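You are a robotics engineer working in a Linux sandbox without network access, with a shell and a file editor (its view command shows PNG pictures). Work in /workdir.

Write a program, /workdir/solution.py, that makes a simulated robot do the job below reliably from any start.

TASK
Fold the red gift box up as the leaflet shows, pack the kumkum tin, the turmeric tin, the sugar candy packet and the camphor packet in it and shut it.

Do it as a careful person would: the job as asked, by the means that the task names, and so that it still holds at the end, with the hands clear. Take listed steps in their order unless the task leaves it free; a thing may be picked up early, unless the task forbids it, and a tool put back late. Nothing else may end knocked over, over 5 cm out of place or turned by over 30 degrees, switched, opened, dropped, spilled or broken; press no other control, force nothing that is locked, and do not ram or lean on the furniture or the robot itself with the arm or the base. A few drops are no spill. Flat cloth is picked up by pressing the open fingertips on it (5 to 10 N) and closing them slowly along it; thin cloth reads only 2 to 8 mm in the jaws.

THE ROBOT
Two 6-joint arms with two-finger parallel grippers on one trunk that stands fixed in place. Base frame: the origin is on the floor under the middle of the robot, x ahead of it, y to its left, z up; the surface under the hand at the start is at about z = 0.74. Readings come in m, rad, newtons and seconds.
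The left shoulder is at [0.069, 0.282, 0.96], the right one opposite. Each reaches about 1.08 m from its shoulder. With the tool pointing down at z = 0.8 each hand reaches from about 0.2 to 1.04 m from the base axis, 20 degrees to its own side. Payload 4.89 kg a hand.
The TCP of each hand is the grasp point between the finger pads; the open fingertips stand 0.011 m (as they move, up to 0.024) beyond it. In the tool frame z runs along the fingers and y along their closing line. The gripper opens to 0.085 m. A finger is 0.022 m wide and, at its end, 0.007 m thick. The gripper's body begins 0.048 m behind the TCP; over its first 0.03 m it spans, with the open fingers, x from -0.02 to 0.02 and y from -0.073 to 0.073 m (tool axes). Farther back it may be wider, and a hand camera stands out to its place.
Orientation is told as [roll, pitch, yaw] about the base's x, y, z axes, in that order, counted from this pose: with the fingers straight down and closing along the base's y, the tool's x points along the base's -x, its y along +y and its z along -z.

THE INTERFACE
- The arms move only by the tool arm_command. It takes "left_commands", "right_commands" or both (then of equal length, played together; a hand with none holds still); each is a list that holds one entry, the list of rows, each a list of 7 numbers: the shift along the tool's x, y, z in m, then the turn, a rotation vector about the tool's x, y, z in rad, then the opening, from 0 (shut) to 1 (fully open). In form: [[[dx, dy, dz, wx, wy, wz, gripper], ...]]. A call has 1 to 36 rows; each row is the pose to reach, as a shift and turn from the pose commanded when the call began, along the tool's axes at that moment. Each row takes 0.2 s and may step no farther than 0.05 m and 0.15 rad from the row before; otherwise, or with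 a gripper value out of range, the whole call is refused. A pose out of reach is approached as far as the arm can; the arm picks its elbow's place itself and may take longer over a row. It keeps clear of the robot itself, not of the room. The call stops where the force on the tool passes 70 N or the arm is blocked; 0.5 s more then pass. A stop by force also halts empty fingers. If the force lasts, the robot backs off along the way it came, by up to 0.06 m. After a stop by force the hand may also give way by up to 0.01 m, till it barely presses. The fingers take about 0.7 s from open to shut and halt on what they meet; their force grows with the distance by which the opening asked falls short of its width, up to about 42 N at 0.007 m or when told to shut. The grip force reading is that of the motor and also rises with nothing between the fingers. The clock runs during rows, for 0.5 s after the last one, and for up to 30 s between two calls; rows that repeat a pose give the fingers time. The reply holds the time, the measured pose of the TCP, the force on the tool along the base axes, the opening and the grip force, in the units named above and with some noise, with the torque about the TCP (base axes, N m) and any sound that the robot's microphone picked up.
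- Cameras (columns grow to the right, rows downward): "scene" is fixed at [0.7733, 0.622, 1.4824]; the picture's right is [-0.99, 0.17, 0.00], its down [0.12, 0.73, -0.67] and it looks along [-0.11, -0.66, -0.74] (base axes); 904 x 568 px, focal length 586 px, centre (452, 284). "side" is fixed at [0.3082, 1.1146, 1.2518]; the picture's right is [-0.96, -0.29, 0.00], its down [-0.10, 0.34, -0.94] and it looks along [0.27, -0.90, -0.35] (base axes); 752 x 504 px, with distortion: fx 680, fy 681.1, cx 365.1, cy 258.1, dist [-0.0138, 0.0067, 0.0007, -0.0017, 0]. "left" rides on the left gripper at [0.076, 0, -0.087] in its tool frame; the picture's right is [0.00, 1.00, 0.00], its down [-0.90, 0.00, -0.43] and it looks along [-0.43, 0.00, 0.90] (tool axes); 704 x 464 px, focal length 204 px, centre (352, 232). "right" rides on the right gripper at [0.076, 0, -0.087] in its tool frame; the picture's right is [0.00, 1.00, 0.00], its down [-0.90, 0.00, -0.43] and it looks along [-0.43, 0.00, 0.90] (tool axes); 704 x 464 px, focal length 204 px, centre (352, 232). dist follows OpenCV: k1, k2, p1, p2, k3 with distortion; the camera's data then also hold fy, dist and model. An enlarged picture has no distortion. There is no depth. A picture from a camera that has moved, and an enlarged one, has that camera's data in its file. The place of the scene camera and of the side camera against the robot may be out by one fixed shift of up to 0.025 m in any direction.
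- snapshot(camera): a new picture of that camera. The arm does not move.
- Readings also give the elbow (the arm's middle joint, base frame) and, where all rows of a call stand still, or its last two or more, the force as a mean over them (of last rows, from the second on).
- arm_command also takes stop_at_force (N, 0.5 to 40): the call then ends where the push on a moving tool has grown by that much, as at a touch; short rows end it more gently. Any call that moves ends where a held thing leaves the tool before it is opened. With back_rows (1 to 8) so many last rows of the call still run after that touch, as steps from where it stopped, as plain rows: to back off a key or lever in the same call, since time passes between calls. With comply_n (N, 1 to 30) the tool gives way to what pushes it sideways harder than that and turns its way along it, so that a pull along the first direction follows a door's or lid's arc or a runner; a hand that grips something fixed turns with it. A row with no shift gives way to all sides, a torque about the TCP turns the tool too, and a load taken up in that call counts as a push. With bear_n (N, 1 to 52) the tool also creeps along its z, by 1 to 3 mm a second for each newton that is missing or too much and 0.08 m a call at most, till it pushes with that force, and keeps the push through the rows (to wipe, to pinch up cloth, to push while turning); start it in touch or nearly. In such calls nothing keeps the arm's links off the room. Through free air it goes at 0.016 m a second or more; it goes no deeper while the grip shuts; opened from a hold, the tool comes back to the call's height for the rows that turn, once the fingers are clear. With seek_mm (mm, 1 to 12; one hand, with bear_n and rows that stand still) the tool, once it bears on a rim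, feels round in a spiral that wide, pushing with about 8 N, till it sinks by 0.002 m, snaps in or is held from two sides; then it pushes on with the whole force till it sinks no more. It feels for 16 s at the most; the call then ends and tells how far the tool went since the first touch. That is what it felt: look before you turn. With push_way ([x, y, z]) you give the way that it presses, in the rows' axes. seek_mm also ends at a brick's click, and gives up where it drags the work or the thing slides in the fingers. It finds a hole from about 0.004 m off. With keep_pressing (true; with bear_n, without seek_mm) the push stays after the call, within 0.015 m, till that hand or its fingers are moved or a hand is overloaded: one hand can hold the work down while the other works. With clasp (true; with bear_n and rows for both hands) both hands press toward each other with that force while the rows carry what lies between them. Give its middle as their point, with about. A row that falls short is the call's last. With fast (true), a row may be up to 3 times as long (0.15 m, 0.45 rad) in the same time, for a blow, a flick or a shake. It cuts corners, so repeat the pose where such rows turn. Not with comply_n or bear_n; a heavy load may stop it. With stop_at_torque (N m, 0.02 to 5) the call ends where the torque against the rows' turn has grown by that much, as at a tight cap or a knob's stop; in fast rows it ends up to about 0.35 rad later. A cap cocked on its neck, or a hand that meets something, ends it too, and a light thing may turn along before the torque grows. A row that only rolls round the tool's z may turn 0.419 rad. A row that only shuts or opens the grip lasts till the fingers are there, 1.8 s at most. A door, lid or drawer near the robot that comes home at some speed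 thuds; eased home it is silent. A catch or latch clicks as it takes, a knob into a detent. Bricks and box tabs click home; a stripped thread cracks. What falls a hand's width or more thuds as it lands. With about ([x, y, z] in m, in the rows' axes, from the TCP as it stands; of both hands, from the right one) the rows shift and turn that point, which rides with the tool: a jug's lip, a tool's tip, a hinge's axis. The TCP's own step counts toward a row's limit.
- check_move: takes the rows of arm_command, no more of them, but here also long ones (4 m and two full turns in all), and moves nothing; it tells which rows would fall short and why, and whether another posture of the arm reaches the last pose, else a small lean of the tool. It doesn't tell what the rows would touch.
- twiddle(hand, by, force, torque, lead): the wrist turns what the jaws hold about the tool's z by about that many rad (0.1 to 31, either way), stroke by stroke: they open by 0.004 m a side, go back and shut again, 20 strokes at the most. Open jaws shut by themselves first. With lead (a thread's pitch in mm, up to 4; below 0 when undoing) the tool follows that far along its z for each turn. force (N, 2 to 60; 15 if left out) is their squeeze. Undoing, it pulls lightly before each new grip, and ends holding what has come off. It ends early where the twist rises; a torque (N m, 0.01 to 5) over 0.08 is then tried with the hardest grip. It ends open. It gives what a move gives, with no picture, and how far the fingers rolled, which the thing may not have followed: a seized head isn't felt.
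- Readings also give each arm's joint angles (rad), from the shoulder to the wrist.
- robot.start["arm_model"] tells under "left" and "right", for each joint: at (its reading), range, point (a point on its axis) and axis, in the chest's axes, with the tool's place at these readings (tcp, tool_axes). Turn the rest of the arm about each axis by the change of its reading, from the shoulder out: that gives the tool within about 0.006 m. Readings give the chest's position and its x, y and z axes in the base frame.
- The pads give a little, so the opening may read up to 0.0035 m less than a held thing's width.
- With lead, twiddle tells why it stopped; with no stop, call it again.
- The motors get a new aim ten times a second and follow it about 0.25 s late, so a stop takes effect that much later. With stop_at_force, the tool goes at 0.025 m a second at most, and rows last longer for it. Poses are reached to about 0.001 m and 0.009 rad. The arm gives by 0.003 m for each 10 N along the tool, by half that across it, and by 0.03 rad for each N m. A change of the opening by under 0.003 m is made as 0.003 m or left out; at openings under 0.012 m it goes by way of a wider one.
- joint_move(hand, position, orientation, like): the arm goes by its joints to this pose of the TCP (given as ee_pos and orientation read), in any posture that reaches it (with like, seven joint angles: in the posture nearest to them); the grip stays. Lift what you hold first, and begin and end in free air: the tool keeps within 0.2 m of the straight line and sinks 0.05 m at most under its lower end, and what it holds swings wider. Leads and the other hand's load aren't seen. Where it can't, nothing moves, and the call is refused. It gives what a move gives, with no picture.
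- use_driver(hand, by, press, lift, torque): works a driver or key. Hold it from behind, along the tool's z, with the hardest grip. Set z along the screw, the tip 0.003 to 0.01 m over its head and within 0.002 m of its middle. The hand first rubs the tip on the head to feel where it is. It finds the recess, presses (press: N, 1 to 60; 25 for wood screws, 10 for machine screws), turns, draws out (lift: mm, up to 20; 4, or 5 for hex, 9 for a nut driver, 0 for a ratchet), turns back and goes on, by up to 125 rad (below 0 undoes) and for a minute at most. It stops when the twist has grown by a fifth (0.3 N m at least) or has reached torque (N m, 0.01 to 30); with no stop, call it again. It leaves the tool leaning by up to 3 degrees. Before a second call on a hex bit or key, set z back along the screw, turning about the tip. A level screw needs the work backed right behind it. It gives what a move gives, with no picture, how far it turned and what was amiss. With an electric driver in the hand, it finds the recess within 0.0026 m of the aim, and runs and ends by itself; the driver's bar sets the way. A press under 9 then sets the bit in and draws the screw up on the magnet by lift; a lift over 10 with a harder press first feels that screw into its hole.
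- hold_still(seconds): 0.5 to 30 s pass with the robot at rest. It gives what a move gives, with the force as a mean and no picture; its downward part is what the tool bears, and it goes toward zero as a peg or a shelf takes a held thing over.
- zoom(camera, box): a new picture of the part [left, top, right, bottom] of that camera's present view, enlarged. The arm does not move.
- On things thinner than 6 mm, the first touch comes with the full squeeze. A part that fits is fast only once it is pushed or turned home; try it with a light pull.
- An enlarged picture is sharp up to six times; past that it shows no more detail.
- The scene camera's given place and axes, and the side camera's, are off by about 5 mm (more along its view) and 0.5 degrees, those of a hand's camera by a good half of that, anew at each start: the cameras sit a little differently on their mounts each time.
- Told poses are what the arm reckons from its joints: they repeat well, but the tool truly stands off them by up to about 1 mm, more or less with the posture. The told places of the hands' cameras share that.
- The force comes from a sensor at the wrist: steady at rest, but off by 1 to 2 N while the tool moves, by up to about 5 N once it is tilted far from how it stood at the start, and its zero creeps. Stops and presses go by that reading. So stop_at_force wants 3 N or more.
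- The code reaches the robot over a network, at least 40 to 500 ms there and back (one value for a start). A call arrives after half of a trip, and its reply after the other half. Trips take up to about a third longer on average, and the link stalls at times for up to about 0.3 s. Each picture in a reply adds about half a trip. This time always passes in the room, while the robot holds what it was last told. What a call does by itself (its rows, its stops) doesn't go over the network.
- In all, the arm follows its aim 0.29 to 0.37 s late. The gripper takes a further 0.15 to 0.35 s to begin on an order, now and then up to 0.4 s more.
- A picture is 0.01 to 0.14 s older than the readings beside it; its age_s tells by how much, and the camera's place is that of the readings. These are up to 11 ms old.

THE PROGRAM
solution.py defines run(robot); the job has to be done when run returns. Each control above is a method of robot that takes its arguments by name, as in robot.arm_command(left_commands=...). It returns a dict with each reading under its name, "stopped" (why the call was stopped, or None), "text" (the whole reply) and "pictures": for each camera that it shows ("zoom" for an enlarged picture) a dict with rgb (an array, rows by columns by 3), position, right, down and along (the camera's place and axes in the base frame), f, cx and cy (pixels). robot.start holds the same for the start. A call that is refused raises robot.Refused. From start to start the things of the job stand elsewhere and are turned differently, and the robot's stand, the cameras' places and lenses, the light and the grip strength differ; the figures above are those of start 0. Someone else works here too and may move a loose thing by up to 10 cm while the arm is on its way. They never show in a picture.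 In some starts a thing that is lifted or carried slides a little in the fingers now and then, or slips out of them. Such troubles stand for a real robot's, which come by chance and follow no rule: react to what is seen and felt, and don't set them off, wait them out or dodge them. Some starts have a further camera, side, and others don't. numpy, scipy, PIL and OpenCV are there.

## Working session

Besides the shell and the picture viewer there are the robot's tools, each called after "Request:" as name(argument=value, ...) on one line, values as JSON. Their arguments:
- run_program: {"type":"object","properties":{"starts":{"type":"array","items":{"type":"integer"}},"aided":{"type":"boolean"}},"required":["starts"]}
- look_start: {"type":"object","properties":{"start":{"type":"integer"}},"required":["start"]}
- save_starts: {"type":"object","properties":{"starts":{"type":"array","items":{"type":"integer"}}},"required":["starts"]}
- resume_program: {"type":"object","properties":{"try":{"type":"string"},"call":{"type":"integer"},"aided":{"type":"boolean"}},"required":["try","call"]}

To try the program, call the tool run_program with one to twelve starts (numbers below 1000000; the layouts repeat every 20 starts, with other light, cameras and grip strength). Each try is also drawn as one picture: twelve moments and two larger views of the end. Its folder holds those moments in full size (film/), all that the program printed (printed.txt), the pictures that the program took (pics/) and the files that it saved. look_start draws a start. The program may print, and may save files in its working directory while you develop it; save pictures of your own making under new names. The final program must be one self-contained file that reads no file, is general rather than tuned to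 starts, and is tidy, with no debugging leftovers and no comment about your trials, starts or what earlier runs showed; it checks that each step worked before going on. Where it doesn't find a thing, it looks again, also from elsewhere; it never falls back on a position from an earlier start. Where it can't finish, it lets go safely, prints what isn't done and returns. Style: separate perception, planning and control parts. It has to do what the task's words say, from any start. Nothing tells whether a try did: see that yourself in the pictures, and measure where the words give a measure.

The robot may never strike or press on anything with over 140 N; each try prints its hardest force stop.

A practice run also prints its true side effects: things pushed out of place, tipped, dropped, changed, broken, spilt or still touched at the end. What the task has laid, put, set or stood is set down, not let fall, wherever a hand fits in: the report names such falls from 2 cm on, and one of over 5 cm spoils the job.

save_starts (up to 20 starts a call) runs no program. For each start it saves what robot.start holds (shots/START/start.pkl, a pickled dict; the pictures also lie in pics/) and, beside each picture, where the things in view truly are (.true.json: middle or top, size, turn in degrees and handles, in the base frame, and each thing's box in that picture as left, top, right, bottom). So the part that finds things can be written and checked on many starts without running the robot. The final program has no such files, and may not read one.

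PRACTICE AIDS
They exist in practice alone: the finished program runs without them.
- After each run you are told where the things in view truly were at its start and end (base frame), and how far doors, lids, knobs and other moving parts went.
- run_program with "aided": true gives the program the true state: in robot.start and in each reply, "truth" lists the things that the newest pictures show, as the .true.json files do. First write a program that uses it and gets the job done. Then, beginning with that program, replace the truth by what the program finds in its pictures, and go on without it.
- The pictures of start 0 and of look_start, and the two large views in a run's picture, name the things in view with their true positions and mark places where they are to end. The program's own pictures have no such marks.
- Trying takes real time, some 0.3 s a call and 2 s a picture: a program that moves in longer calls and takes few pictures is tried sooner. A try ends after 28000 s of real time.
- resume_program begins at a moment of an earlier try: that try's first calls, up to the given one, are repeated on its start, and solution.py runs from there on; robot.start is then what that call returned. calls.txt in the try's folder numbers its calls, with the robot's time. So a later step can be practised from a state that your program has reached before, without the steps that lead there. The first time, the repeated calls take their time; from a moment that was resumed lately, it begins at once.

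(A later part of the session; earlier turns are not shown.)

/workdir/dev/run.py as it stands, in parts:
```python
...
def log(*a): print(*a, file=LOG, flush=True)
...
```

Request:
run_program(starts=[19,9,12,4,1,5,6,8], aided=true)

```text
start 19: the program ran to its end; ended at 881 s after 404 calls; force stops 0; side effects: none; picture: runs/048_start19/film.png
truly, at the start (base frame, m): red gift box middle [0.545, -0.045, 0.741], turned -82.0 degrees; kumkum tin middle [0.494, 0.258, 0.752], turned -173.0 degrees; red gift box inside top [0.549, -0.044, 0.743], turned -82.0 degrees; turmeric tin middle [0.793, 0.18, 0.752], turned -133.0 degrees; sugar candy packet middle [0.529, -0.378, 0.752], turned -49.0 degrees; camphor packet middle [0.72, -0.213, 0.751], turned 140.0 degrees; red gift box right inner wall middle [0.571, -0.225, 0.741], turned to 0.0 degrees (shut 90.0, open 0.0); red gift box right wall top middle [0.567, -0.195, 0.741], turned to 0.0 degrees (shut 90.0, open 0.0); red gift box right outer wall middle [0.562, -0.165, 0.741], turned to -0.0 degrees (shut 90.0, open 0.0); red gift box right front ear middle [0.48, -0.17, 0.741], turned to -0.0 degrees (shut 90.0, open 0.0); red gift box right back ear middle [0.643, -0.147, 0.741], turned to 0.0 degrees (shut 90.0, open 0.0); red gift box left inner wall middle [0.52, 0.135, 0.741], turned to 0.0 degrees (shut 90.0, open 0.0); red gift box front wall middle [0.462, -0.057, 0.741], turned to 0.0 degrees (shut 90.0, open 0.0); red gift box left back ear middle [0.611, 0.08, 0.741], turned to 0.0 degrees (shut 90.0, open 0.0); red gift box left lid wing middle [0.697, 0.08, 0.741], turned to 0.0 degrees (shut 90.0, open 0.0); red gift box left wall top middle [0.524, 0.105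, 0.741], turned to 0.0 degrees (shut 90.0, open 0.0)
truly, at the end (base frame, m): red gift box middle [0.449, -0.014, 0.741], turned -133.0 degrees; kumkum tin middle [0.427, 0.012, 0.755], turned 156.0 degrees; red gift box inside top [0.452, -0.017, 0.743], turned -133.0 degrees; turmeric tin middle [0.45, -0.024, 0.755], turned 171.0 degrees; sugar candy packet middle [0.397, -0.044, 0.755], turned -43.0 degrees; camphor packet middle [0.489, 0.037, 0.754], turned 138.0 degrees; red gift box right wall top middle [0.387, -0.08, 0.796], turned to 92.6 degrees (shut 90.0, open 0.0); red gift box right lid wing middle [0.39, -0.072, 0.792], turned to 88.4 degrees (shut 90.0, open 0.0); red gift box left wall top middle [0.51, 0.052, 0.797], turned to 88.4 degrees (shut 90.0, open 0.0); red gift box right outer wall middle [0.385, -0.082, 0.769], turned to 89.5 degrees (shut 90.0, open 0.0); red gift box left lid wing middle [0.502, 0.049, 0.792], turned to 88.4 degrees (shut 90.0, open 0.0); red gift box right back ear middle [0.41, -0.101, 0.767], turned to 89.5 degrees (shut 90.0, open 0.0); red gift box right inner wall middle [0.39, -0.077, 0.769], turned to 86.7 degrees (shut 90.0, open 0.0); red gift box right front ear middle [0.364, -0.058, 0.768], turned to 89.5 degrees (shut 90.0, open 0.0); red gift box left front ear middle [0.487, 0.074, 0.768], turned to 89.5 degrees (shut 90.0, open 0.0); red gift box left outer wall middle [0.512, 0.055, 0.769], turned to 89.5 degrees (shut 90.0, open 0.0)
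truly, parts that move: red gift box right inner wall turns from 90 (shut) to 0 (open) degrees: 0 at the start, 0 to 110.5 on the way, 86.7 at the end; red gift box right wall top turns from 90 (shut) to 0 (open) degrees: 0 at the start, -0.1 to 98.9 on the way, 92.6 at the end; red gift box right outer wall turns from 90 (shut) to 0 (open) degrees: -0 at the start, -0 to 90.4 on the way, 89.5 at the end; red gift box right front ear turns from 90 (shut) to 0 (open) degrees: -0 at the start, -72 to 154.1 on the way, 89.5 at the end; red gift box right back ear turns from 90 (shut) to 0 (open) degrees: 0 at the start, -70.8 to 160.7 on the way, 89.5 at the end; red gift box left inner wall turns from 90 (shut) to 0 (open) degrees: 0 at the start, 0 to 110.2 on the way, 90.8 at the end; red gift box front wall turns from 90 (shut) to 0 (open) degrees: 0 at the start, 0 to 158.9 on the way, 89.9 at the end; red gift box left back ear turns from 90 (shut) to 0 (open) degrees: 0 at the start, -70.8 to 155 on the way, 89.5 at the end
Trying to shut the lid: the lid stands at 75 degrees.
Trying to shut the lid: the lid stands at 73 degrees.
Trying to shut the lid: the lid stands at 73 degrees.
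DONE {'ri': 86.7, 'rt': 92.6, 'tuck': 101.3, 'lid': 73.8} [('sug', [57, -18], 15, 0), ('cam', [-65, -6], 14, 0), ('kum', [-4, -34], 15, 0), ('tur', [7, 8], 15, 0)]

start 9: the program ran to its end; ended at 653 s after 383 calls; force stops 1, the hardest at 70 N; side effects: gift box left roll is still touched; picture: runs/048_start9/film.png
truly, at the start (base frame, m): red gift box middle [0.628, 0.026, 0.741], turned 122.0 degrees; kumkum tin middle [0.527, 0.471, 0.752], turned 159.0 degrees; red gift box inside top [0.625, 0.024, 0.743], turned 122.0 degrees; turmeric tin middle [0.779, 0.201, 0.752], turned -133.0 degrees; sugar candy packet middle [0.461, -0.217, 0.752], turned 33.0 degrees; camphor packet middle [0.743, -0.274, 0.751], turned 173.0 degrees; red gift box right inner wall middle [0.531, 0.18, 0.741], turned to 0.0 degrees (shut 90.0, open 0.0); red gift box right wall top middle [0.547, 0.154, 0.741], turned to 0.0 degrees (shut 90.0, open 0.0); red gift box right front ear middle [0.637, 0.167, 0.741], turned to -0.0 degrees (shut 90.0, open 0.0); red gift box right outer wall middle [0.564, 0.128, 0.741], turned to -0.0 degrees (shut 90.0, open 0.0); red gift box left lid wing middle [0.542, -0.15, 0.741], turned to 0.0 degrees (shut 90.0, open 0.0); red gift box right back ear middle [0.497, 0.078, 0.741], turned to 0.0 degrees (shut 90.0, open 0.0); red gift box left back ear middle [0.62, -0.115, 0.741], turned to 0.0 degrees (shut 90.0, open 0.0); red gift box tuck flap middle [0.421, -0.105, 0.741], turned to -0.0 degrees (shut 90.0, open 0.0); red gift box lid middle [0.488, -0.063, 0.741], turned to -0.0 degrees (shut 90.0, open 0.0); red gift box front wall middle [0.699, 0.071, 0.741], turned to 0.0 degrees (shut 90.0,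 open 0.0)
truly, at the end (base frame, m): red gift box middle [0.473, -0.014, 0.741], turned -127.0 degrees; kumkum tin middle [0.457, 0.004, 0.755], turned 122.0 degrees; red gift box inside top [0.476, -0.017, 0.743], turned -127.0 degrees; turmeric tin middle [0.497, -0.026, 0.755], turned -168.0 degrees; sugar candy packet middle [0.437, -0.057, 0.755], turned -38.0 degrees; camphor packet middle [0.509, 0.035, 0.754], turned 142.0 degrees; red gift box left wall top middle [0.527, 0.058, 0.797], turned to 86.3 degrees (shut 90.0, open 0.0); red gift box left outer wall middle [0.529, 0.061, 0.769], turned to 89.5 degrees (shut 90.0, open 0.0); red gift box left inner wall middle [0.524, 0.055, 0.77], turned to 92.9 degrees (shut 90.0, open 0.0); red gift box left front ear middle [0.501, 0.077, 0.768], turned to 89.5 degrees (shut 90.0, open 0.0); red gift box left back ear middle [0.552, 0.039, 0.767], turned to 89.5 degrees (shut 90.0, open 0.0); red gift box left lid wing middle [0.548, 0.031, 0.852], turned to 92.1 degrees (shut 90.0, open 0.0); red gift box front wall middle [0.427, 0.019, 0.769], turned to 89.5 degrees (shut 90.0, open 0.0); red gift box lid middle [0.516, -0.047, 0.851], turned to 1.4 degrees (shut 90.0, open 0.0); red gift box back wall middle [0.518, -0.048, 0.769], turned to 90.7 degrees (shut 90.0, open 0.0); red gift box right lid wing middle [0.455, -0.128, 0.853], turned to 1.4 degrees (shut 90.0, open 0.0)
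truly, parts that move: red gift box right inner wall turns from 90 (shut) to 0 (open) degrees: 0 at the start, 0 to 108.2 on the way, 90.8 at the end; red gift box right wall top turns from 90 (shut) to 0 (open) degrees: 0 at the start, 0 to 99 on the way, 88.4 at the end; red gift box right front ear turns from 90 (shut) to 0 (open) degrees: -0 at the start, -67.6 to 157.1 on the way, 89.5 at the end; red gift box right outer wall turns from 90 (shut) to 0 (open) degrees: -0 at the start, -0 to 90.4 on the way, 89.5 at the end; red gift box left lid wing turns from 90 (shut) to 0 (open) degrees: 0 at the start, 0 to 162.9 on the way, 92.1 at the end; red gift box right back ear turns from 90 (shut) to 0 (open) degrees: 0 at the start, -69.4 to 156.1 on the way, 89.5 at the end; red gift box left back ear turns from 90 (shut) to 0 (open) degrees: 0 at the start, -69.4 to 154.4 on the way, 89.5 at the end; red gift box tuck flap turns from 90 (shut) to 0 (open) degrees: -0 at the start, -0 to 3.6 on the way, 0.6 at the end
Trying to fold the right wing: the right wing stands at 0 degrees.
Trying to fold the right wing: the right wing stands at 2 degrees.
Trying to fold the right wing: right hand out of reach, approached as far as the arm can: row 5 (row 5: the arm would meet the robot's body; short by 0.01 m and 0.105 rad).
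Trying to fold the right wing: right hand out of reach, approached as far as the arm can: row 5 (row 5: the arm would meet the robot's body; short by 0.01 m and 0.105 rad).
FAILED 14 fold the right wing

start 12: the program ran to its end; ended at 391 s after 210 calls; force stops 0; side effects: gift box is still touched; picture: runs/048_start12/film.png
truly, at the start (base frame, m): red gift box middle [0.714, 0.033, 0.741], turned 64.0 degrees; kumkum tin middle [0.961, 0.236, 0.752], turned -112.0 degrees; red gift box inside top [0.71, 0.035, 0.743], turned 64.0 degrees; turmeric tin middle [0.683, 0.284, 0.752], turned -8.0 degrees; sugar candy packet middle [0.879, -0.391, 0.752], turned -152.0 degrees; camphor packet middle [0.653, -0.37, 0.751], turned 19.0 degrees; red gift box right lid wing middle [0.608, 0.199, 0.741], turned to 0.0 degrees (shut 90.0, open 0.0); red gift box right back ear middle [0.69, 0.173, 0.741], turned to 0.0 degrees (shut 90.0, open 0.0); red gift box lid middle [0.564, 0.107, 0.741], turned to -0.0 degrees (shut 90.0, open 0.0); red gift box tuck flap middle [0.494, 0.142, 0.741], turned to -0.0 degrees (shut 90.0, open 0.0); red gift box back wall middle [0.638, 0.071, 0.741], turned to -0.0 degrees (shut 90.0, open 0.0); red gift box right wall top middle [0.781, 0.169, 0.741], turned to 0.0 degrees (shut 90.0, open 0.0); red gift box right inner wall middle [0.794, 0.197, 0.741], turned to 0.0 degrees (shut 90.0, open 0.0); red gift box right outer wall middle [0.767, 0.142, 0.741], turned to -0.0 degrees (shut 90.0, open 0.0); red gift box left lid wing middle [0.518, 0.016, 0.741], turned to 0.0 degrees (shut 90.0, open 0.0); red gift box right front ear middle [0.838, 0.1, 0.741], turned to -0.0 degrees (shut 90.0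, open 0.0)
truly, at the end (base frame, m): red gift box middle [0.629, -0.117, 0.741], turned -91.0 degrees; kumkum tin middle [0.854, 0.341, 0.752], turned -112.0 degrees; red gift box inside top [0.633, -0.117, 0.743], turned -91.0 degrees; turmeric tin middle [0.685, 0.389, 0.752], turned -8.0 degrees; sugar candy packet middle [0.879, -0.391, 0.752], turned -152.0 degrees; camphor packet middle [0.656, -0.45, 0.751], turned 19.0 degrees; red gift box right wall top middle [0.626, -0.269, 0.741], turned to 0.0 degrees (shut 90.0, open 0.0); red gift box right inner wall middle [0.626, -0.299, 0.742], turned to -0.0 degrees (shut 90.0, open 0.0); red gift box right outer wall middle [0.627, -0.238, 0.741], turned to 0.0 degrees (shut 90.0, open 0.0); red gift box right front ear middle [0.594, -0.205, 0.77], turned to 91.7 degrees (shut 90.0, open 0.0); red gift box front wall middle [0.571, -0.116, 0.769], turned to 85.5 degrees (shut 90.0, open 0.0); red gift box back wall middle [0.686, -0.118, 0.769], turned to 89.1 degrees (shut 90.0, open 0.0); red gift box left outer wall middle [0.631, 0.004, 0.742], turned to 0.1 degrees (shut 90.0, open 0.0); red gift box left front ear middle [0.557, -0.006, 0.766], turned to -38.7 degrees (shut 90.0, open 0.0); red gift box left back ear middle [0.701, -0.007, 0.767], turned to -32.4 degrees (shut 90.0, open 0.0); red gift box lid middle [0.687, -0.118, 0.851], turned to 0.1 degrees (shut 90.0, open 0.0)
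truly, parts that move: red gift box right lid wing turns from 90 (shut) to 0 (open) degrees: 0 at the start, 0 to 0.1 on the way, 0.1 at the end; red gift box right back ear turns from 90 (shut) to 0 (open) degrees: 0 at the start, -68.8 to 0.1 on the way, -32.5 at the end; red gift box lid turns from 90 (shut) to 0 (open) degrees: -0 at the start, -8.7 to 19.7 on the way, 0.1 at the end; red gift box tuck flap turns from 90 (shut) to 0 (open) degrees: -0 at the start, -0 to 3.9 on the way, 0.7 at the end; red gift box back wall turns from 90 (shut) to 0 (open) degrees: -0 at the start, -0.1 to 159.6 on the way, 89.1 at the end; red gift box right wall top turns from 90 (shut) to 0 (open) degrees: 0 at the start, 0 to 0.1 on the way, 0 at the end; red gift box right inner wall turns from 90 (shut) to 0 (open) degrees: 0 at the start, 0 to 0 on the way, -0 at the end; red gift box right outer wall turns from 90 (shut) to 0 (open) degrees: -0 at the start, -0 to 0.1 on the way, 0 at the end
Trying to fold the right ears: stopped in row 2 (right hand): the arm was blocked; the commanded pose is now the measured one.
Trying to fold the right ears: stopped in row 2 (right hand): the arm was blocked (forearm on something outside); the commanded pose is now the measured one.
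Trying to fold the right ears: stopped in row 2 (right hand): the arm was blocked (forearm on something outside); the commanded pose is now the measured one.
Trying to fold the right ears: stopped in row 3 (right hand): the arm was blocked (forearm on something outside); the commanded pose is now the measured one.
FAILED 5 fold the right ears

start 4: the program ran to its end; ended at 768 s after 371 calls; force stops 1, the hardest at 70 N; side effects: none; picture: runs/048_start4/film.png
truly, at the start (base frame, m): red gift box middle [0.469, 0.005, 0.741], turned -150.0 degrees; kumkum tin middle [0.441, 0.202, 0.752], turned 140.0 degrees; red gift box inside top [0.471, 0.001, 0.743], turned -150.0 degrees; turmeric tin middle [0.637, 0.31, 0.752], turned -128.0 degrees; sugar candy packet middle [0.407, -0.306, 0.752], turned 128.0 degrees; camphor packet middle [0.528, -0.343, 0.751], turned -78.0 degrees; red gift box tuck flap middle [0.592, -0.207, 0.741], turned to -0.0 degrees (shut 90.0, open 0.0); red gift box lid middle [0.553, -0.139, 0.741], turned to -0.0 degrees (shut 90.0, open 0.0); red gift box right lid wing middle [0.465, -0.191, 0.741], turned to 0.0 degrees (shut 90.0, open 0.0); red gift box left lid wing middle [0.641, -0.089, 0.741], turned to 0.0 degrees (shut 90.0, open 0.0); red gift box back wall middle [0.511, -0.068, 0.741], turned to -0.0 degrees (shut 90.0, open 0.0); red gift box left front ear middle [0.527, 0.134, 0.741], turned to -0.0 degrees (shut 90.0, open 0.0); red gift box right back ear middle [0.411, -0.124, 0.741], turned to 0.0 degrees (shut 90.0, open 0.0); red gift box left back ear middle [0.61, -0.009, 0.741], turned to 0.0 degrees (shut 90.0, open 0.0); red gift box left inner wall middle [0.627,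 0.096, 0.741], turned to 0.0 degrees (shut 90.0, open 0.0); red gift box left wall top middle [0.601, 0.081, 0.741], turned to 0.0 degrees (shut 90.0, open 0.0)
truly, at the end (base frame, m): red gift box middle [0.508, -0.012, 0.741], turned -107.0 degrees; kumkum tin middle [0.487, -0.001, 0.755], turned 137.0 degrees; red gift box inside top [0.512, -0.013, 0.743], turned -107.0 degrees; turmeric tin middle [0.534, -0.014, 0.755], turned -126.0 degrees; sugar candy packet middle [0.491, -0.065, 0.755], turned 162.0 degrees; camphor packet middle [0.525, 0.047, 0.754], turned -18.0 degrees; red gift box right wall top middle [0.483, -0.099, 0.796], turned to 92.4 degrees (shut 90.0, open 0.0); red gift box left wall top middle [0.534, 0.074, 0.797], turned to 84.2 degrees (shut 90.0, open 0.0); red gift box right front ear middle [0.452, -0.089, 0.768], turned to 89.5 degrees (shut 90.0, open 0.0); red gift box right outer wall middle [0.482, -0.102, 0.769], turned to 89.5 degrees (shut 90.0, open 0.0); red gift box left front ear middle [0.503, 0.083, 0.768], turned to 89.5 degrees (shut 90.0, open 0.0); red gift box right lid wing middle [0.484, -0.091, 0.775], turned to 88.8 degrees (shut 90.0, open 0.0); red gift box left outer wall middle [0.535, 0.078, 0.769], turned to 89.5 degrees (shut 90.0, open 0.0); red gift box left lid wing middle [0.532, 0.067, 0.775], turned to 89.0 degrees (shut 90.0, open 0.0); red gift box right inner wall middle [0.484, -0.095, 0.769], turned to 86.8 degrees (shut 90.0, open 0.0); red gift box left inner wall middle [0.533, 0.071, 0.77], turned to 95.0 degrees (shut 90.0, open 0.0)
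truly, parts that move: red gift box tuck flap turns from 90 (shut) to 0 (open) degrees: -0 at the start, -0 to 106.4 on the way, 89.6 at the end; red gift box lid turns from 90 (shut) to 0 (open) degrees: -0 at the start, -7.9 to 90 on the way, 90 at the end; red gift box right lid wing turns from 90 (shut) to 0 (open) degrees: 0 at the start, -2.3 to 156.3 on the way, 88.8 at the end; red gift box left lid wing turns from 90 (shut) to 0 (open) degrees: 0 at the start, 0 to 160 on the way, 89 at the end; red gift box back wall turns from 90 (shut) to 0 (open) degrees: -0 at the start, -0.1 to 159.7 on the way, 91.1 at the end; red gift box left front ear turns from 90 (shut) to 0 (open) degrees: -0 at the start, -71.2 to 154.9 on the way, 89.5 at the end; red gift box right back ear turns from 90 (shut) to 0 (open) degrees: 0 at the start, -68.7 to 157.8 on the way, 89.5 at the end; red gift box left back ear turns from 90 (shut) to 0 (open) degrees: 0 at the start, -68.7 to 156.9 on the way, 89.5 at the end
Trying to lay the blank out: stopped in row 26 (right hand): the force on the tool passed its limit at 70 N (the readings are from after the stop); the commanded pose is now the measured one.
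Trying to fold the right wing: the right wing stands at 4 degrees.
DONE {'li': 95.0, 'lt': 84.2, 'ri': 86.8} [('sug', [56, -1], 15, 0), ('cam', [-61, -1], 14, 0), ('kum', [-4, -23], 15, 0), ('tur', [-6, 25], 15, 0)]

start 1: the program ran to its end; ended at 783 s after 389 calls; force stops 0; side effects: none; picture: runs/048_start1/film.png
truly, at the start (base frame, m): red gift box middle [0.602, -0.115, 0.741], turned -29.0 degrees; kumkum tin middle [0.464, 0.101, 0.752], turned 82.0 degrees; red gift box inside top [0.604, -0.112, 0.743], turned -29.0 degrees; turmeric tin middle [0.549, 0.193, 0.752], turned -101.0 degrees; sugar candy packet middle [0.689, -0.398, 0.752], turned -158.0 degrees; camphor packet middle [0.511, -0.415, 0.751], turned 54.0 degrees; red gift box left lid wing middle [0.594, 0.081, 0.741], turned to 0.0 degrees (shut 90.0, open 0.0); red gift box lid middle [0.683, 0.03, 0.741], turned to -0.0 degrees (shut 90.0, open 0.0); red gift box left back ear middle [0.542, 0.013, 0.741], turned to 0.0 degrees (shut 90.0, open 0.0); red gift box tuck flap middle [0.721, 0.099, 0.741], turned to -0.0 degrees (shut 90.0, open 0.0); red gift box back wall middle [0.643, -0.042, 0.741], turned to -0.0 degrees (shut 90.0, open 0.0); red gift box right lid wing middle [0.772, -0.019, 0.741], turned to 0.0 degrees (shut 90.0, open 0.0); red gift box left outer wall middle [0.496, -0.056, 0.741], turned to -0.0 degrees (shut 90.0, open 0.0); red gift box left wall top middle [0.469, -0.041, 0.741], turned to 0.0 degrees (shut 90.0, open 0.0); red gift box left inner wall middle [0.443, -0.027, 0.741], turned to 0.0 degrees (shut 90.0, open 0.0); red gift box right back ear middle [0.742, -0.099, 0.741], turned to 0.0 degrees (shut 90.0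, open 0.0)
truly, at the end (base frame, m): red gift box middle [0.53, -0.003, 0.741], turned -88.0 degrees; kumkum tin middle [0.508, 0.003, 0.755], turned 79.0 degrees; red gift box inside top [0.534, -0.003, 0.743], turned -88.0 degrees; turmeric tin middle [0.555, 0.004, 0.755], turned -80.0 degrees; sugar candy packet middle [0.529, -0.058, 0.755], turned 179.0 degrees; camphor packet middle [0.526, 0.059, 0.754], turned 1.0 degrees; red gift box right wall top middle [0.533, -0.093, 0.796], turned to 91.7 degrees (shut 90.0, open 0.0); red gift box left wall top middle [0.528, 0.087, 0.797], turned to 88.3 degrees (shut 90.0, open 0.0); red gift box right front ear middle [0.501, -0.094, 0.768], turned to 89.5 degrees (shut 90.0, open 0.0); red gift box left front ear middle [0.496, 0.086, 0.768], turned to 89.5 degrees (shut 90.0, open 0.0); red gift box right outer wall middle [0.533, -0.096, 0.769], turned to 89.5 degrees (shut 90.0, open 0.0); red gift box left outer wall middle [0.528, 0.091, 0.769], turned to 89.5 degrees (shut 90.0, open 0.0); red gift box right lid wing middle [0.533, -0.085, 0.775], turned to 88.8 degrees (shut 90.0, open 0.0); red gift box left lid wing middle [0.528, 0.079, 0.775], turned to 88.8 degrees (shut 90.0, open 0.0); red gift box right inner wall middle [0.533, -0.089, 0.769], turned to 87.6 degrees (shut 90.0, open 0.0); red gift box left inner wall middle [0.528, 0.083, 0.77], turned to 90.9 degrees (shut 90.0, open 0.0)
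truly, parts that move: red gift box left lid wing turns from 90 (shut) to 0 (open) degrees: 0 at the start, 0 to 156.9 on the way, 88.8 at the end; red gift box lid turns from 90 (shut) to 0 (open) degrees: -0 at the start, -9.5 to 90.9 on the way, 90.9 at the end; red gift box left back ear turns from 90 (shut) to 0 (open) degrees: 0 at the start, -72.5 to 155.3 on the way, 89.5 at the end; red gift box tuck flap turns from 90 (shut) to 0 (open) degrees: -0 at the start, -0 to 102.2 on the way, 88.6 at the end; red gift box back wall turns from 90 (shut) to 0 (open) degrees: -0 at the start, -0.1 to 160.6 on the way, 91 at the end; red gift box right lid wing turns from 90 (shut) to 0 (open) degrees: 0 at the start, -3.1 to 156.4 on the way, 88.8 at the end; red gift box left outer wall turns from 90 (shut) to 0 (open) degrees: -0 at the start, -0.2 to 90.4 on the way, 89.5 at the end; red gift box left wall top turns from 90 (shut) to 0 (open) degrees: 0 at the start, 0 to 98.7 on the way, 88.3 at the end
Trying to lay the blank out: stopped in row 8 (left hand): the held thing left the tool; the commanded pose is now the measured one.
DONE {} [('sug', [55, -3], 15, 0), ('cam', [-62, -2], 14, 0), ('kum', [-7, -22], 15, 0), ('tur', [-6, 25], 15, 0)]

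start 5: the program ran to its end; ended at 769 s after 422 calls; force stops 1, the hardest at 70 N; side effects: none; picture: runs/048_start5/film.png
truly, at the start (base frame, m): red gift box middle [0.674, 0.045, 0.741], turned -173.0 degrees; kumkum tin middle [0.708, 0.222, 0.752], turned -51.0 degrees; red gift box inside top [0.675, 0.041, 0.743], turned -173.0 degrees; turmeric tin middle [0.556, 0.198, 0.752], turned -109.0 degrees; sugar candy packet middle [0.548, -0.395, 0.752], turned -117.0 degrees; camphor packet middle [0.63, -0.441, 0.751], turned -81.0 degrees; red gift box front wall middle [0.665, 0.128, 0.741], turned to 0.0 degrees (shut 90.0, open 0.0); red gift box right front ear middle [0.551, 0.114, 0.741], turned to -0.0 degrees (shut 90.0, open 0.0); red gift box tuck flap middle [0.702, -0.198, 0.741], turned to -0.0 degrees (shut 90.0, open 0.0); red gift box left front ear middle [0.779, 0.14, 0.741], turned to -0.0 degrees (shut 90.0, open 0.0); red gift box right outer wall middle [0.554, 0.031, 0.741], turned to -0.0 degrees (shut 90.0, open 0.0); red gift box right wall top middle [0.523, 0.028, 0.741], turned to -0.0 degrees (shut 90.0, open 0.0); red gift box lid middle [0.693, -0.12, 0.741], turned to -0.0 degrees (shut 90.0, open 0.0); red gift box right lid wing middle [0.592, -0.133, 0.741], turned to 0.0 degrees (shut 90.0, open 0.0); red gift box right inner wall middle [0.493, 0.024, 0.741], turned to -0.0 degrees (shut 90.0, open 0.0); red gift box left outer wall middle [0.794, 0.059, 0.741], turned to -0.0 degrees (shut 90.0, open 0.0)
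truly, at the end (base frame, m): red gift box middle [0.527, -0.034, 0.741], turned -111.0 degrees; kumkum tin middle [0.501, -0.017, 0.755], turned -22.0 degrees; red gift box inside top [0.531, -0.035, 0.743], turned -111.0 degrees; turmeric tin middle [0.542, -0.04, 0.755], turned -125.0 degrees; sugar candy packet middle [0.5, -0.084, 0.755], turned 157.0 degrees; camphor packet middle [0.548, 0.025, 0.754], turned -22.0 degrees; red gift box right wall top middle [0.495, -0.118, 0.797], turned to 86.2 degrees (shut 90.0, open 0.0); red gift box right lid wing middle [0.494, -0.11, 0.792], turned to 88.4 degrees (shut 90.0, open 0.0); red gift box left wall top middle [0.56, 0.05, 0.797], turned to 89.4 degrees (shut 90.0, open 0.0); red gift box right outer wall middle [0.494, -0.121, 0.769], turned to 89.5 degrees (shut 90.0, open 0.0); red gift box left lid wing middle [0.553, 0.044, 0.792], turned to 90.4 degrees (shut 90.0, open 0.0); red gift box right inner wall middle [0.497, -0.115, 0.77], turned to 93.0 degrees (shut 90.0, open 0.0); red gift box right back ear middle [0.524, -0.129, 0.767], turned to 89.5 degrees (shut 90.0, open 0.0); red gift box right front ear middle [0.465, -0.107, 0.768], turned to 89.5 degrees (shut 90.0, open 0.0); red gift box left front ear middle [0.529, 0.062, 0.768], turned to 89.5 degrees (shut 90.0, open 0.0); red gift box left outer wall middle [0.561, 0.053, 0.769], turned to 89.5 degrees (shut 90.0, open 0.0)
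truly, parts that move: red gift box front wall turns from 90 (shut) to 0 (open) degrees: 0 at the start, -0.2 to 158.1 on the way, 88.5 at the end; red gift box right front ear turns from 90 (shut) to 0 (open) degrees: -0 at the start, -69.5 to 157.1 on the way, 89.5 at the end; red gift box tuck flap turns from 90 (shut) to 0 (open) degrees: -0 at the start, -0 to 105.1 on the way, 100.2 at the end; red gift box left front ear turns from 90 (shut) to 0 (open) degrees: -0 at the start, -69.5 to 156.9 on the way, 89.5 at the end; red gift box right outer wall turns from 90 (shut) to 0 (open) degrees: -0 at the start, -0.1 to 90.4 on the way, 89.5 at the end; red gift box right wall top turns from 90 (shut) to 0 (open) degrees: -0 at the start, -0 to 99.1 on the way, 86.2 at the end; red gift box lid turns from 90 (shut) to 0 (open) degrees: -0 at the start, -8.7 to 75 on the way, 73.9 at the end; red gift box right lid wing turns from 90 (shut) to 0 (open) degrees: 0 at the start, -3.1 to 157.3 on the way, 88.4 at the end
Trying to lay the blank out: stopped in row 3 (left hand): the force on the tool passed its limit at 70 N (the readings are from after the stop); the commanded pose is now the measured one.
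Trying to pack the kumkum tin: stopped in row 12 (left hand): the held thing left the tool; the commanded pose is now the measured one.
Trying to shut the lid: the lid stands at 40 degrees.
DONE {'tuck': 100.2, 'rt': 86.2, 'lid': 73.9, 'ri': 93.0} [('sug', [56, -7], 15, 0), ('cam', [-63, -2], 14, 0), ('kum', [-7, -30], 15, 0), ('tur', [0, 16], 15, 0)]

start 6: the program ran to its end; ended at 764 s after 403 calls; force stops 0; side effects: none; picture: runs/048_start6/film.png
truly, at the start (base frame, m): red gift box middle [0.587, 0.009, 0.741], turned -66.0 degrees; kumkum tin middle [0.641, 0.237, 0.752], turned 110.0 degrees; red gift box inside top [0.59, 0.01, 0.743], turned -66.0 degrees; turmeric tin middle [0.717, 0.255, 0.752], turned 84.0 degrees; sugar candy packet middle [0.559, -0.338, 0.752], turned 21.0 degrees; camphor packet middle [0.706, -0.316, 0.751], turned 95.0 degrees; red gift box left lid wing middle [0.699, 0.169, 0.741], turned to 0.0 degrees (shut 90.0, open 0.0); red gift box left back ear middle [0.616, 0.147, 0.741], turned to 0.0 degrees (shut 90.0, open 0.0); red gift box right inner wall middle [0.66, -0.158, 0.741], turned to 0.0 degrees (shut 90.0, open 0.0); red gift box tuck flap middle [0.811, 0.107, 0.741], turned to -0.0 degrees (shut 90.0, open 0.0); red gift box left inner wall middle [0.514, 0.176, 0.741], turned to 0.0 degrees (shut 90.0, open 0.0); red gift box lid middle [0.739, 0.075, 0.741], turned to -0.0 degrees (shut 90.0, open 0.0); red gift box left wall top middle [0.526, 0.148, 0.741], turned to 0.0 degrees (shut 90.0, open 0.0); red gift box right wall top middle [0.647, -0.13, 0.741], turned to 0.0 degrees (shut 90.0, open 0.0); red gift box left outer wall middle [0.538, 0.12, 0.741], turned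 to -0.0 degrees (shut 90.0, open 0.0); red gift box back wall middle [0.664, 0.042, 0.741], turned to -0.0 degrees (shut 90.0, open 0.0)
truly, at the end (base frame, m): red gift box middle [0.588, -0.018, 0.741], turned -87.0 degrees; kumkum tin middle [0.564, -0.013, 0.755], turned 112.0 degrees; red gift box inside top [0.592, -0.017, 0.743], turned -87.0 degrees; turmeric tin middle [0.613, -0.011, 0.755], turned 94.0 degrees; sugar candy packet middle [0.587, -0.075, 0.755], turned 3.0 degrees; camphor packet middle [0.584, 0.044, 0.754], turned 2.0 degrees; red gift box left lid wing middle [0.581, 0.064, 0.81], turned to 89.1 degrees (shut 90.0, open 0.0); red gift box right lid wing middle [0.59, -0.1, 0.81], turned to 87.8 degrees (shut 90.0, open 0.0); red gift box left wall top middle [0.583, 0.072, 0.797], turned to 87.7 degrees (shut 90.0, open 0.0); red gift box right wall top middle [0.593, -0.108, 0.796], turned to 92.2 degrees (shut 90.0, open 0.0); red gift box left front ear middle [0.552, 0.071, 0.768], turned to 89.5 degrees (shut 90.0, open 0.0); red gift box right front ear middle [0.562, -0.109, 0.768], turned to 89.5 degrees (shut 90.0, open 0.0); red gift box left outer wall middle [0.583, 0.076, 0.769], turned to 89.5 degrees (shut 90.0, open 0.0); red gift box right outer wall middle [0.594, -0.111, 0.769], turned to 89.5 degrees (shut 90.0, open 0.0); red gift box left inner wall middle [0.584, 0.069, 0.77], turned to 91.5 degrees (shut 90.0, open 0.0); red gift box right inner wall middle [0.593, -0.104, 0.769], turned to 87.0 degrees (shut 90.0, open 0.0)
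truly, parts that move: red gift box left lid wing turns from 90 (shut) to 0 (open) degrees: 0 at the start, 0 to 160.5 on the way, 89.1 at the end; red gift box left back ear turns from 90 (shut) to 0 (open) degrees: 0 at the start, -69.7 to 155.8 on the way, 89.5 at the end; red gift box right inner wall turns from 90 (shut) to 0 (open) degrees: 0 at the start, 0 to 109.7 on the way, 87 at the end; red gift box tuck flap turns from 90 (shut) to 0 (open) degrees: -0 at the start, -0 to 91.2 on the way, 27.7 at the end; red gift box left inner wall turns from 90 (shut) to 0 (open) degrees: 0 at the start, 0 to 109.6 on the way, 91.5 at the end; red gift box lid turns from 90 (shut) to 0 (open) degrees: -0 at the start, -8.2 to 91.5 on the way, 60.4 at the end; red gift box left wall top turns from 90 (shut) to 0 (open) degrees: 0 at the start, 0 to 99 on the way, 87.7 at the end; red gift box right wall top turns from 90 (shut) to 0 (open) degrees: 0 at the start, 0 to 99.1 on the way, 92.2 at the end
Trying to fold the flap: the flap stands at 124 degrees.
Trying to shut the lid: the lid stands at 53 degrees.
Trying to shut the lid: the lid stands at 55 degrees.
Trying to shut the lid: the lid stands at 54 degrees.
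Trying to shut the lid: the lid stands at 54 degrees.
FAILED 16 shut the lid

start 8: the program ran to its end; ended at 714 s after 356 calls; force stops 0; side effects: gift box left side is still touched; gift box left roll is still touched; picture: runs/048_start8/film.png
truly, at the start (base frame, m): red gift box middle [0.673, 0.044, 0.741], turned -105.0 degrees; kumkum tin middle [0.829, 0.307, 0.752], turned -103.0 degrees; red gift box inside top [0.677, 0.043, 0.743], turned -105.0 degrees; turmeric tin middle [0.65, 0.378, 0.752], turned 56.0 degrees; sugar candy packet middle [0.759, -0.269, 0.752], turned 164.0 degrees; camphor packet middle [0.803, -0.172, 0.751], turned 57.0 degrees; red gift box left front ear middle [0.624, 0.177, 0.741], turned to -0.0 degrees (shut 90.0, open 0.0); red gift box right inner wall middle [0.625, -0.131, 0.741], turned to 0.0 degrees (shut 90.0, open 0.0); red gift box front wall middle [0.593, 0.067, 0.741], turned to 0.0 degrees (shut 90.0, open 0.0); red gift box right wall top middle [0.633, -0.102, 0.741], turned to 0.0 degrees (shut 90.0, open 0.0); red gift box right front ear middle [0.563, -0.044, 0.741], turned to -0.0 degrees (shut 90.0, open 0.0); red gift box right outer wall middle [0.641, -0.072, 0.741], turned to -0.0 degrees (shut 90.0, open 0.0); red gift box left outer wall middle [0.705, 0.161, 0.741], turned to -0.0 degrees (shut 90.0, open 0.0); red gift box left wall top middle [0.714, 0.191, 0.741], turned to 0.0 degrees (shut 90.0, open 0.0); red gift box left inner wall middle [0.722, 0.22, 0.741], turned to 0.0 degrees (shut 90.0, open 0.0); red gift box right back ear middle [0.722, -0.088, 0.741], turned to 0.0 degrees (shut 90.0, open 0.0)
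truly, at the end (base frame, m): red gift box middle [0.513, -0.02, 0.741], turned -124.0 degrees; kumkum tin middle [0.497, -0.005, 0.755], turned -137.0 degrees; red gift box inside top [0.516, -0.023, 0.743], turned -124.0 degrees; turmeric tin middle [0.539, -0.033, 0.755], turned 26.0 degrees; sugar candy packet middle [0.477, -0.065, 0.755], turned 146.0 degrees; camphor packet middle [0.544, 0.031, 0.754], turned -37.0 degrees; red gift box left wall top middle [0.563, 0.054, 0.797], turned to 90.0 degrees (shut 90.0, open 0.0); red gift box left outer wall middle [0.565, 0.057, 0.769], turned to 89.5 degrees (shut 90.0, open 0.0); red gift box left inner wall middle [0.561, 0.051, 0.769], turned to 89.3 degrees (shut 90.0, open 0.0); red gift box left front ear middle [0.537, 0.072, 0.768], turned to 89.5 degrees (shut 90.0, open 0.0); red gift box left back ear middle [0.589, 0.036, 0.767], turned to 89.5 degrees (shut 90.0, open 0.0); red gift box left lid wing middle [0.587, 0.028, 0.852], turned to 91.0 degrees (shut 90.0, open 0.0); red gift box front wall middle [0.466, 0.011, 0.769], turned to 90.4 degrees (shut 90.0, open 0.0); red gift box right lid wing middle [0.499, -0.135, 0.853], turned to 1.4 degrees (shut 90.0, open 0.0); red gift box lid middle [0.557, -0.051, 0.851], turned to 1.4 degrees (shut 90.0, open 0.0); red gift box back wall middle [0.559, -0.052, 0.769], turned to 90.7 degrees (shut 90.0, open 0.0)
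truly, parts that move: red gift box left front ear turns from 90 (shut) to 0 (open) degrees: -0 at the start, -63.4 to 159.4 on the way, 89.5 at the end; red gift box right inner wall turns from 90 (shut) to 0 (open) degrees: 0 at the start, 0 to 108.9 on the way, 88.8 at the end; red gift box front wall turns from 90 (shut) to 0 (open) degrees: 0 at the start, -0.1 to 156.2 on the way, 90.4 at the end; red gift box right wall top turns from 90 (shut) to 0 (open) degrees: 0 at the start, 0 to 99.1 on the way, 90.4 at the end; red gift box right front ear turns from 90 (shut) to 0 (open) degrees: -0 at the start, -63.4 to 154.9 on the way, 89.5 at the end; red gift box right outer wall turns from 90 (shut) to 0 (open) degrees: -0 at the start, -0 to 90.4 on the way, 89.5 at the end; red gift box left outer wall turns from 90 (shut) to 0 (open) degrees: -0 at the start, -0.1 to 90.4 on the way, 89.5 at the end; red gift box left wall top turns from 90 (shut) to 0 (open) degrees: 0 at the start, 0 to 99.2 on the way, 90 at the end
Trying to fold the right wing: the right wing stands at 2 degrees.
Trying to fold the right wing: the right wing stands at 2 degrees.
Trying to fold the right wing: right hand out of reach, approached as far as the arm can: row 6 (row 6: the arm would meet the robot's body; short by 0.009 m and 0.105 rad).
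Trying to fold the right wing: right hand out of reach, approached as far as the arm can: row 6 (row 6: the arm would meet the robot's body; short by 0.009 m and 0.105 rad).
FAILED 14 fold the right wing
```

```bash
cd /workdir; cat > tmp/lg.sh <<'E'
#!/bin/bash
# tmp/lg.sh run from to  : log lines between step markers, without perch moves
sed -n "/== $2 /,/== $3 /p" runs/$1/log.txt | grep -vE ':\[ *-?(19[6-9]|20[0-3])\.[0-9]? +-4[2-8]\.' | sed -E 's/ (sug|cam|kum|tur)\([^)]*\)//g; s/ \([0-9.]+s\)//; s/  +/ /g' | cut -c1-${4:-150}
E
chmod +x tmp/lg.sh; tmp/lg.sh 048_start9 13 15 | head -22; tmp/lg.sh 048_start1 13 15
```

```text
== 13 fold the left wing (call 307)
 [308] move 528s r:[ 87.5 -7.9 100. ] e0.5 F[ 0.1 0.2 -0.1] w69.8/0 red(534,-1,741,-90,0) lid=-1
 [310] box 0.86 l err [-0.2 -0.8] 0.4 f=90(89) b=87(89) lid=3(-1)
 [311] move 530s r:[87.9 -8.1 69. ] e0.9 F[ 0. 0. -0.1] w69.8/0 rw=-1
 [312] move 532s r:[86.9 -7.8 60. ] e7.5 F[ 1.1 -3.7 18.1] w72.0/6 rw=-3
 [313] move 534s l:[-112. 83.3 102.2] e0.2 F[-0.4 0.4 2.3] w0.0/26 red(534,-1,741,-89,0) 
 [314] move 538s l:[-52. 33.8 101.8] e0.7 F[-0.2 -0.6 1.5] w0.0/26 red(531,1,742,-87,0) lw=163 lid=-3 rw=-1
 [315] wait 541s l:[-52. 33.9 101.7] e0.8 F[-0.2 -0.6 1.3] w0.0/26 
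 [316] move 543s l:[-148.7 26. 101.2] e1.8 F[0.4 0.4 1.8] w0.0/26 red(531,1,741,-87,0) lw=92
 [320] box 0.64 lr err [ 0.4 12.8] -0.8 lw=87(92) f=90(89) b=91(89) lid=3(-1)
== 14 fold the right wing (call 320)
 [321] move 554s l:[-87.1 -8.8 100.2] e0.8 F[-0.2 1.2 0.4] w69.5/0 
 [323] box 0.78 r err [ 0.1 -0.8] -0.7 f=90(90) b=87(89) lid=2(-1)
 [324] move 557s l:[-87.3 -8.9 100. ] e0.9 F[0. 0.7 0. ] w69.5/0 
 [326] box 0.82 r err [ 0.8 -1. ] -0.6 f=90(90) b=86(89) lid=3(-1)
 [327] move 559s l:[-86.8 -9.7 68.9] e1.7 F[0.2 0.6 0.5] w69.5/0 
 [328] move 561s l:[-86.8 -6.8 60.2] e7.8 F[ 0.4 -1.4 18.6] w72.0/7 
 [329] move 564s r:[112.1 82.6 102.5] e0.9 F[ 0. 0.4 -0.9] w0.0/26 
 [331] move 568s r:[ 52.8 33.9 101.5] e0.7 F[ 0.4 0.6 -0.8] w0.0/26 red(504,-12,741,-106,0) lid=3 b=91 rw=2
 [332] wait 571s r:[ 52.8 33.8 101.7] e0.5 F[ 0.6 0.6 -0.4] w0.0/26 
 [333] move 573s r:[150.5 24.8 102.4] e0.7 F[ 0. 0.3 -1.1] w0.0/26 red(503,-12,741,-107,0) 
 [337] box 0.89 lr err [ 0.5 -0.9] -0.1 rw=0(2) f=92(90) b=89(91) lid=5(2)
== 13 fold the left wing (call 329)
 [330] move 653s r:[87.4 -8.1 99.3] e0.8 F[0.6 1.4 0.1] w70.1/0 red(533,-3,741,-89,0) 
 [332] box 0.95 l err [-1.3 -1.3] -0.2 f=90(91) b=89(90) lid=1(-2)
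 [333] move 657s r:[87.8 -8. 68.5] e0.9 F[0.1 1.4 1.2] w70.1/0 b=90 rw=-2
 [334] move 658s r:[87.1 -7.2 61.4] e9.0 F[-0.2 -1.7 20.7] w71.5/6 lid=-2 rw=-3
 [335] move 662s l:[-111.2 83.2 102.5] e1.0 F[-4.1 -1.2 -3. ] w0.0/30 
 [336] move 665s l:[-52.5 32.5 103. ] e1.4 F[-6.3 -2.1 -2.4] w0.0/31 red(530,-2,742,-87,0) lw=157 lid=-3 rw=-1
 [337] wait 668s l:[-52.5 32.8 103.1] e1.3 F[-5.7 -1.9 -2.7] w0.0/30 red(531,-2,742,-87,0) 
 [338] move 670s l:[-150.3 25.1 103. ] e1.0 F[-4.9 -0.3 -2.3] w0.0/30 red(531,-2,741,-87,0) lw=88
 [343] box 0.95 lr err [-0.8 -1. ] -0.4 lw=89(88) f=90(91) b=87(89) lid=2(-1)
== 14 fold the right wing (call 343)
 [344] move 682s l:[-87.3 -8. 100. ] e0.3 F[-2. -0.2 -0.7] w70.1/0 
 [346] box 0.90 r err [-0.9 -1.1] -0.5 f=90(90) b=88(89) lid=1(-1)
 [347] move 686s l:[-87.3 -8.6 68.2] e1.0 F[-1.7 -0. -0.8] w70.1/0 
 [348] move 688s l:[-87. -7.9 59.6] e7.1 F[-2.8 -2.5 16.6] w72.0/7 
 [349] move 691s r:[112.4 83.5 102.4] e0.6 F[0.8 1.7 0.8] w0.0/29 
 [350] move 695s r:[ 52.4 33.6 103.1] e1.1 F[ 1.4 1.3 -0.5] w0.0/30 red(530,-3,742,-88,0) lid=-3 rw=156
 [351] wait 698s r:[ 52.3 33.7 103.2] e1.3 F[ 0.9 1.2 -0.6] w0.0/29 red(530,-3,741,-88,0) 
 [352] move 700s r:[150.1 25. 103.3] e1.3 F[0.2 1.8 0.1] w0.0/29 rw=88
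 [357] box 0.92 lr err [-0.9 -1.3] -0.4 rw=89(88) f=91(90) b=88(89) lid=1(-1)
== 15 fold the flap (call 357)
```

```bash
cd /workdir; for s in 9 8 4 19 5 6; do echo "## $s"; awk '/^--- /{c=$2} /^stopped/{print c": "substr($0,1,110)}' runs/048_start$s/texts.txt | grep -v 'as much as was asked' | awk -F: '$1>300' | head -5; tmp/lg.sh 048_start$s 14 15 | grep -E 'r:\[ ?5[0-9]\.|l:\[-8[0-9.]+ +-[0-9.]+ +(59|60|61)' | head -4 ; done; awk '/^--- (330) /{p=1} /^--- (331) /{p=0} p' runs/048_start9/texts.txt | grep -vE 'joint|elbow|chest|gripper_f' | cut -c1-200
```

```text
## 9
330: stopped in row 6 (left hand): the held thing left the tool; the commanded pose is now the measured one
351: stopped in row 7 (left hand): the held thing left the tool; the commanded pose is now the measured one
 [328] move 561s l:[-86.8 -6.8 60.2] e7.8 F[ 0.4 -1.4 18.6] w72.0/7 
 [331] move 568s r:[ 52.8 33.9 101.5] e0.7 F[ 0.4 0.6 -0.8] w0.0/26 red(504,-12,741,-106,0) lid=3 b=91 rw=2
 [332] wait 571s r:[ 52.8 33.8 101.7] e0.5 F[ 0.6 0.6 -0.4] w0.0/26 
 [349] move 597s l:[-87.8 -7. 60.1] e7.7 F[ 0.1 -2. 19.9] w71.6/7 
## 8
303: stopped in row 6 (left hand): the held thing left the tool; the commanded pose is now the measured one
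324: stopped in row 7 (left hand): the held thing left the tool; the commanded pose is now the measured one
 [301] move 606s l:[-86.2 -8.4 59.3] e6.8 F[-1.4 -2.9 18.5] w72.8/7 
 [304] move 614s r:[ 53.1 33.6 102.2] e0.5 F[0.4 0.1 1.3] w0.0/17 red(543,-16,741,-104,0) rw=2 lid=3 b=91
 [305] wait 617s r:[ 53.1 33.5 102.2] e0.5 F[-0. 0.2 1.2] w0.0/17 
 [322] move 648s l:[-87.5 -8. 59.1] e6.6 F[ 0.4 -2.3 18.7] w72.8/6 
## 4
311: stopped in row 7 (left hand): the held thing left the tool; the commanded pose is now the measured one
335: stopped in row 3 (left hand): the held thing left the tool; the commanded pose is now the measured one
352: stopped in row 3 (left hand): the held thing left the tool; the commanded pose is now the measured one
367: stopped in row 3 (left hand): the held thing left the tool; the commanded pose is now the measured one
 [309] move 630s l:[-86.8 -7.4 59.4] e6.9 F[-0.9 -2.2 18.3] w71.9/7 
 [312] move 638s r:[ 53.4 33.4 102. ] e0.8 F[1.3 0.5 0.1] w0.0/28 red(509,-11,741,-105,0) lid=4 rw=3 b=91 rt=93
 [313] wait 641s r:[ 53.4 33.4 101.9] e0.8 F[1. 0.5 0.1] w0.0/29 red(509,-12,741,-105,0) 
 [330] move 673s l:[-86.9 -7.4 59.8] e7.4 F[ 2.4 -0.7 17.2] w71.5/6 
## 19
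302: stopped in row 3 (left hand): the held thing left the tool; the commanded pose is now the measured one
319: stopped in row 3 (left hand): the held thing left the tool; the commanded pose is now the measured one
333: stopped in row 1 (left hand): the held thing left the tool; the commanded pose is now the measured one
352: stopped in row 17 (left hand): the held thing left the tool; the commanded pose is now the measured one
355: stopped in row 4 (right hand): the held thing left the tool; the commanded pose is now the measured one
 [297] move 628s l:[-86.8 -7.4 60.2] e7.7 F[-1.1 -1.8 19.2] w71.2/7 
 [299] move 634s r:[ 53.1 33.4 102.8] e0.9 F[ 0.2 -2.6 -1.3] w0.0/37 red(526,-4,742,-88,0) rw=156 lid=-4
 [300] wait 638s r:[ 52.9 33.4 102.8] e0.8 F[-0.1 -2.4 -1.6] w0.0/36 red(527,-4,741,-88,0) 
## 5
302: stopped in row 12 (left hand): the held thing left the tool; the commanded pose is now the measured one
349: stopped in row 3 (right hand): the held thing left the tool; the commanded pose is now the measured one
363: stopped in row 3 (left hand): the held thing left the tool; the commanded pose is now the measured one
380: stopped in row 3 (left hand): the held thing left the tool; the commanded pose is now the measured one
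392: stopped in row 4 (right hand): the held thing left the tool; the commanded pose is now the measured one
 [358] move 632s l:[-86.4 -7.2 60.3] e7.8 F[ 0.8 -1.6 18.8] w72.3/6 
 [360] move 638s r:[ 52.3 33.4 103. ] e1.0 F[ 1.4 -3.5 -1.2] w0.0/27 red(566,-3,742,-88,0) lid=-3 rw=157
 [361] wait 641s r:[ 52.1 33.5 103. ] e1.1 F[ 0.9 -3.1 -1.3] w0.0/26 red(567,-3,741,-88,0) 
## 6
311: stopped in row 3 (left hand): the held thing left the tool; the commanded pose is now the measured one
332: stopped in row 5 (right hand): the held thing left the tool; the commanded pose is now the measured one
354: stopped in row 3 (right hand): the held thing left the tool; the commanded pose is now the measured one
377: stopped in row 3 (left hand): the held thing left the tool; the commanded pose is now the measured one
399: stopped in row 3 (left hand): the held thing left the tool; the commanded pose is now the measured one
 [289] move 532s l:[-87. -7. 59.9] e7.5 F[ 0.1 -4.5 20.7] w73.0/8 
 [291] move 538s r:[ 52.7 32.9 102. ] e0.6 F[ 4.9 0.4 -0.7] w0.0/18 red(567,-3,742,-89,0) lid=-3 rw=156
 [292] wait 541s r:[ 52.6 32.8 101.9] e0.7 F[ 4.9 0.8 -0.7] w0.0/18 red(567,-3,741,-89,0) 
--- 330 arm_command
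time_s: 566.2
left_ee_pos: [0.5185, 0.1038, 0.8082]
left_orientation: [-0.021, -0.393, -1.527]
left_force: [1.5, 1.0, 3.9]
left_ft_torque: [-0.04, 0.19, -0.05]
left_grip_width: 0.0706
right_ee_pos: [0.5645, -0.1178, 0.8553]
right_orientation: [0.962, 0.003, -0.037]
right_force: [1.2, -0.3, -0.9]
right_ft_torque: [0.14, -0.06, 0.02]
right_grip_width: 0.0
stops so far: 2, the hardest at 70 N
stopped in row 6 (left hand): the held thing left the tool; the commanded pose is now the measured one
```

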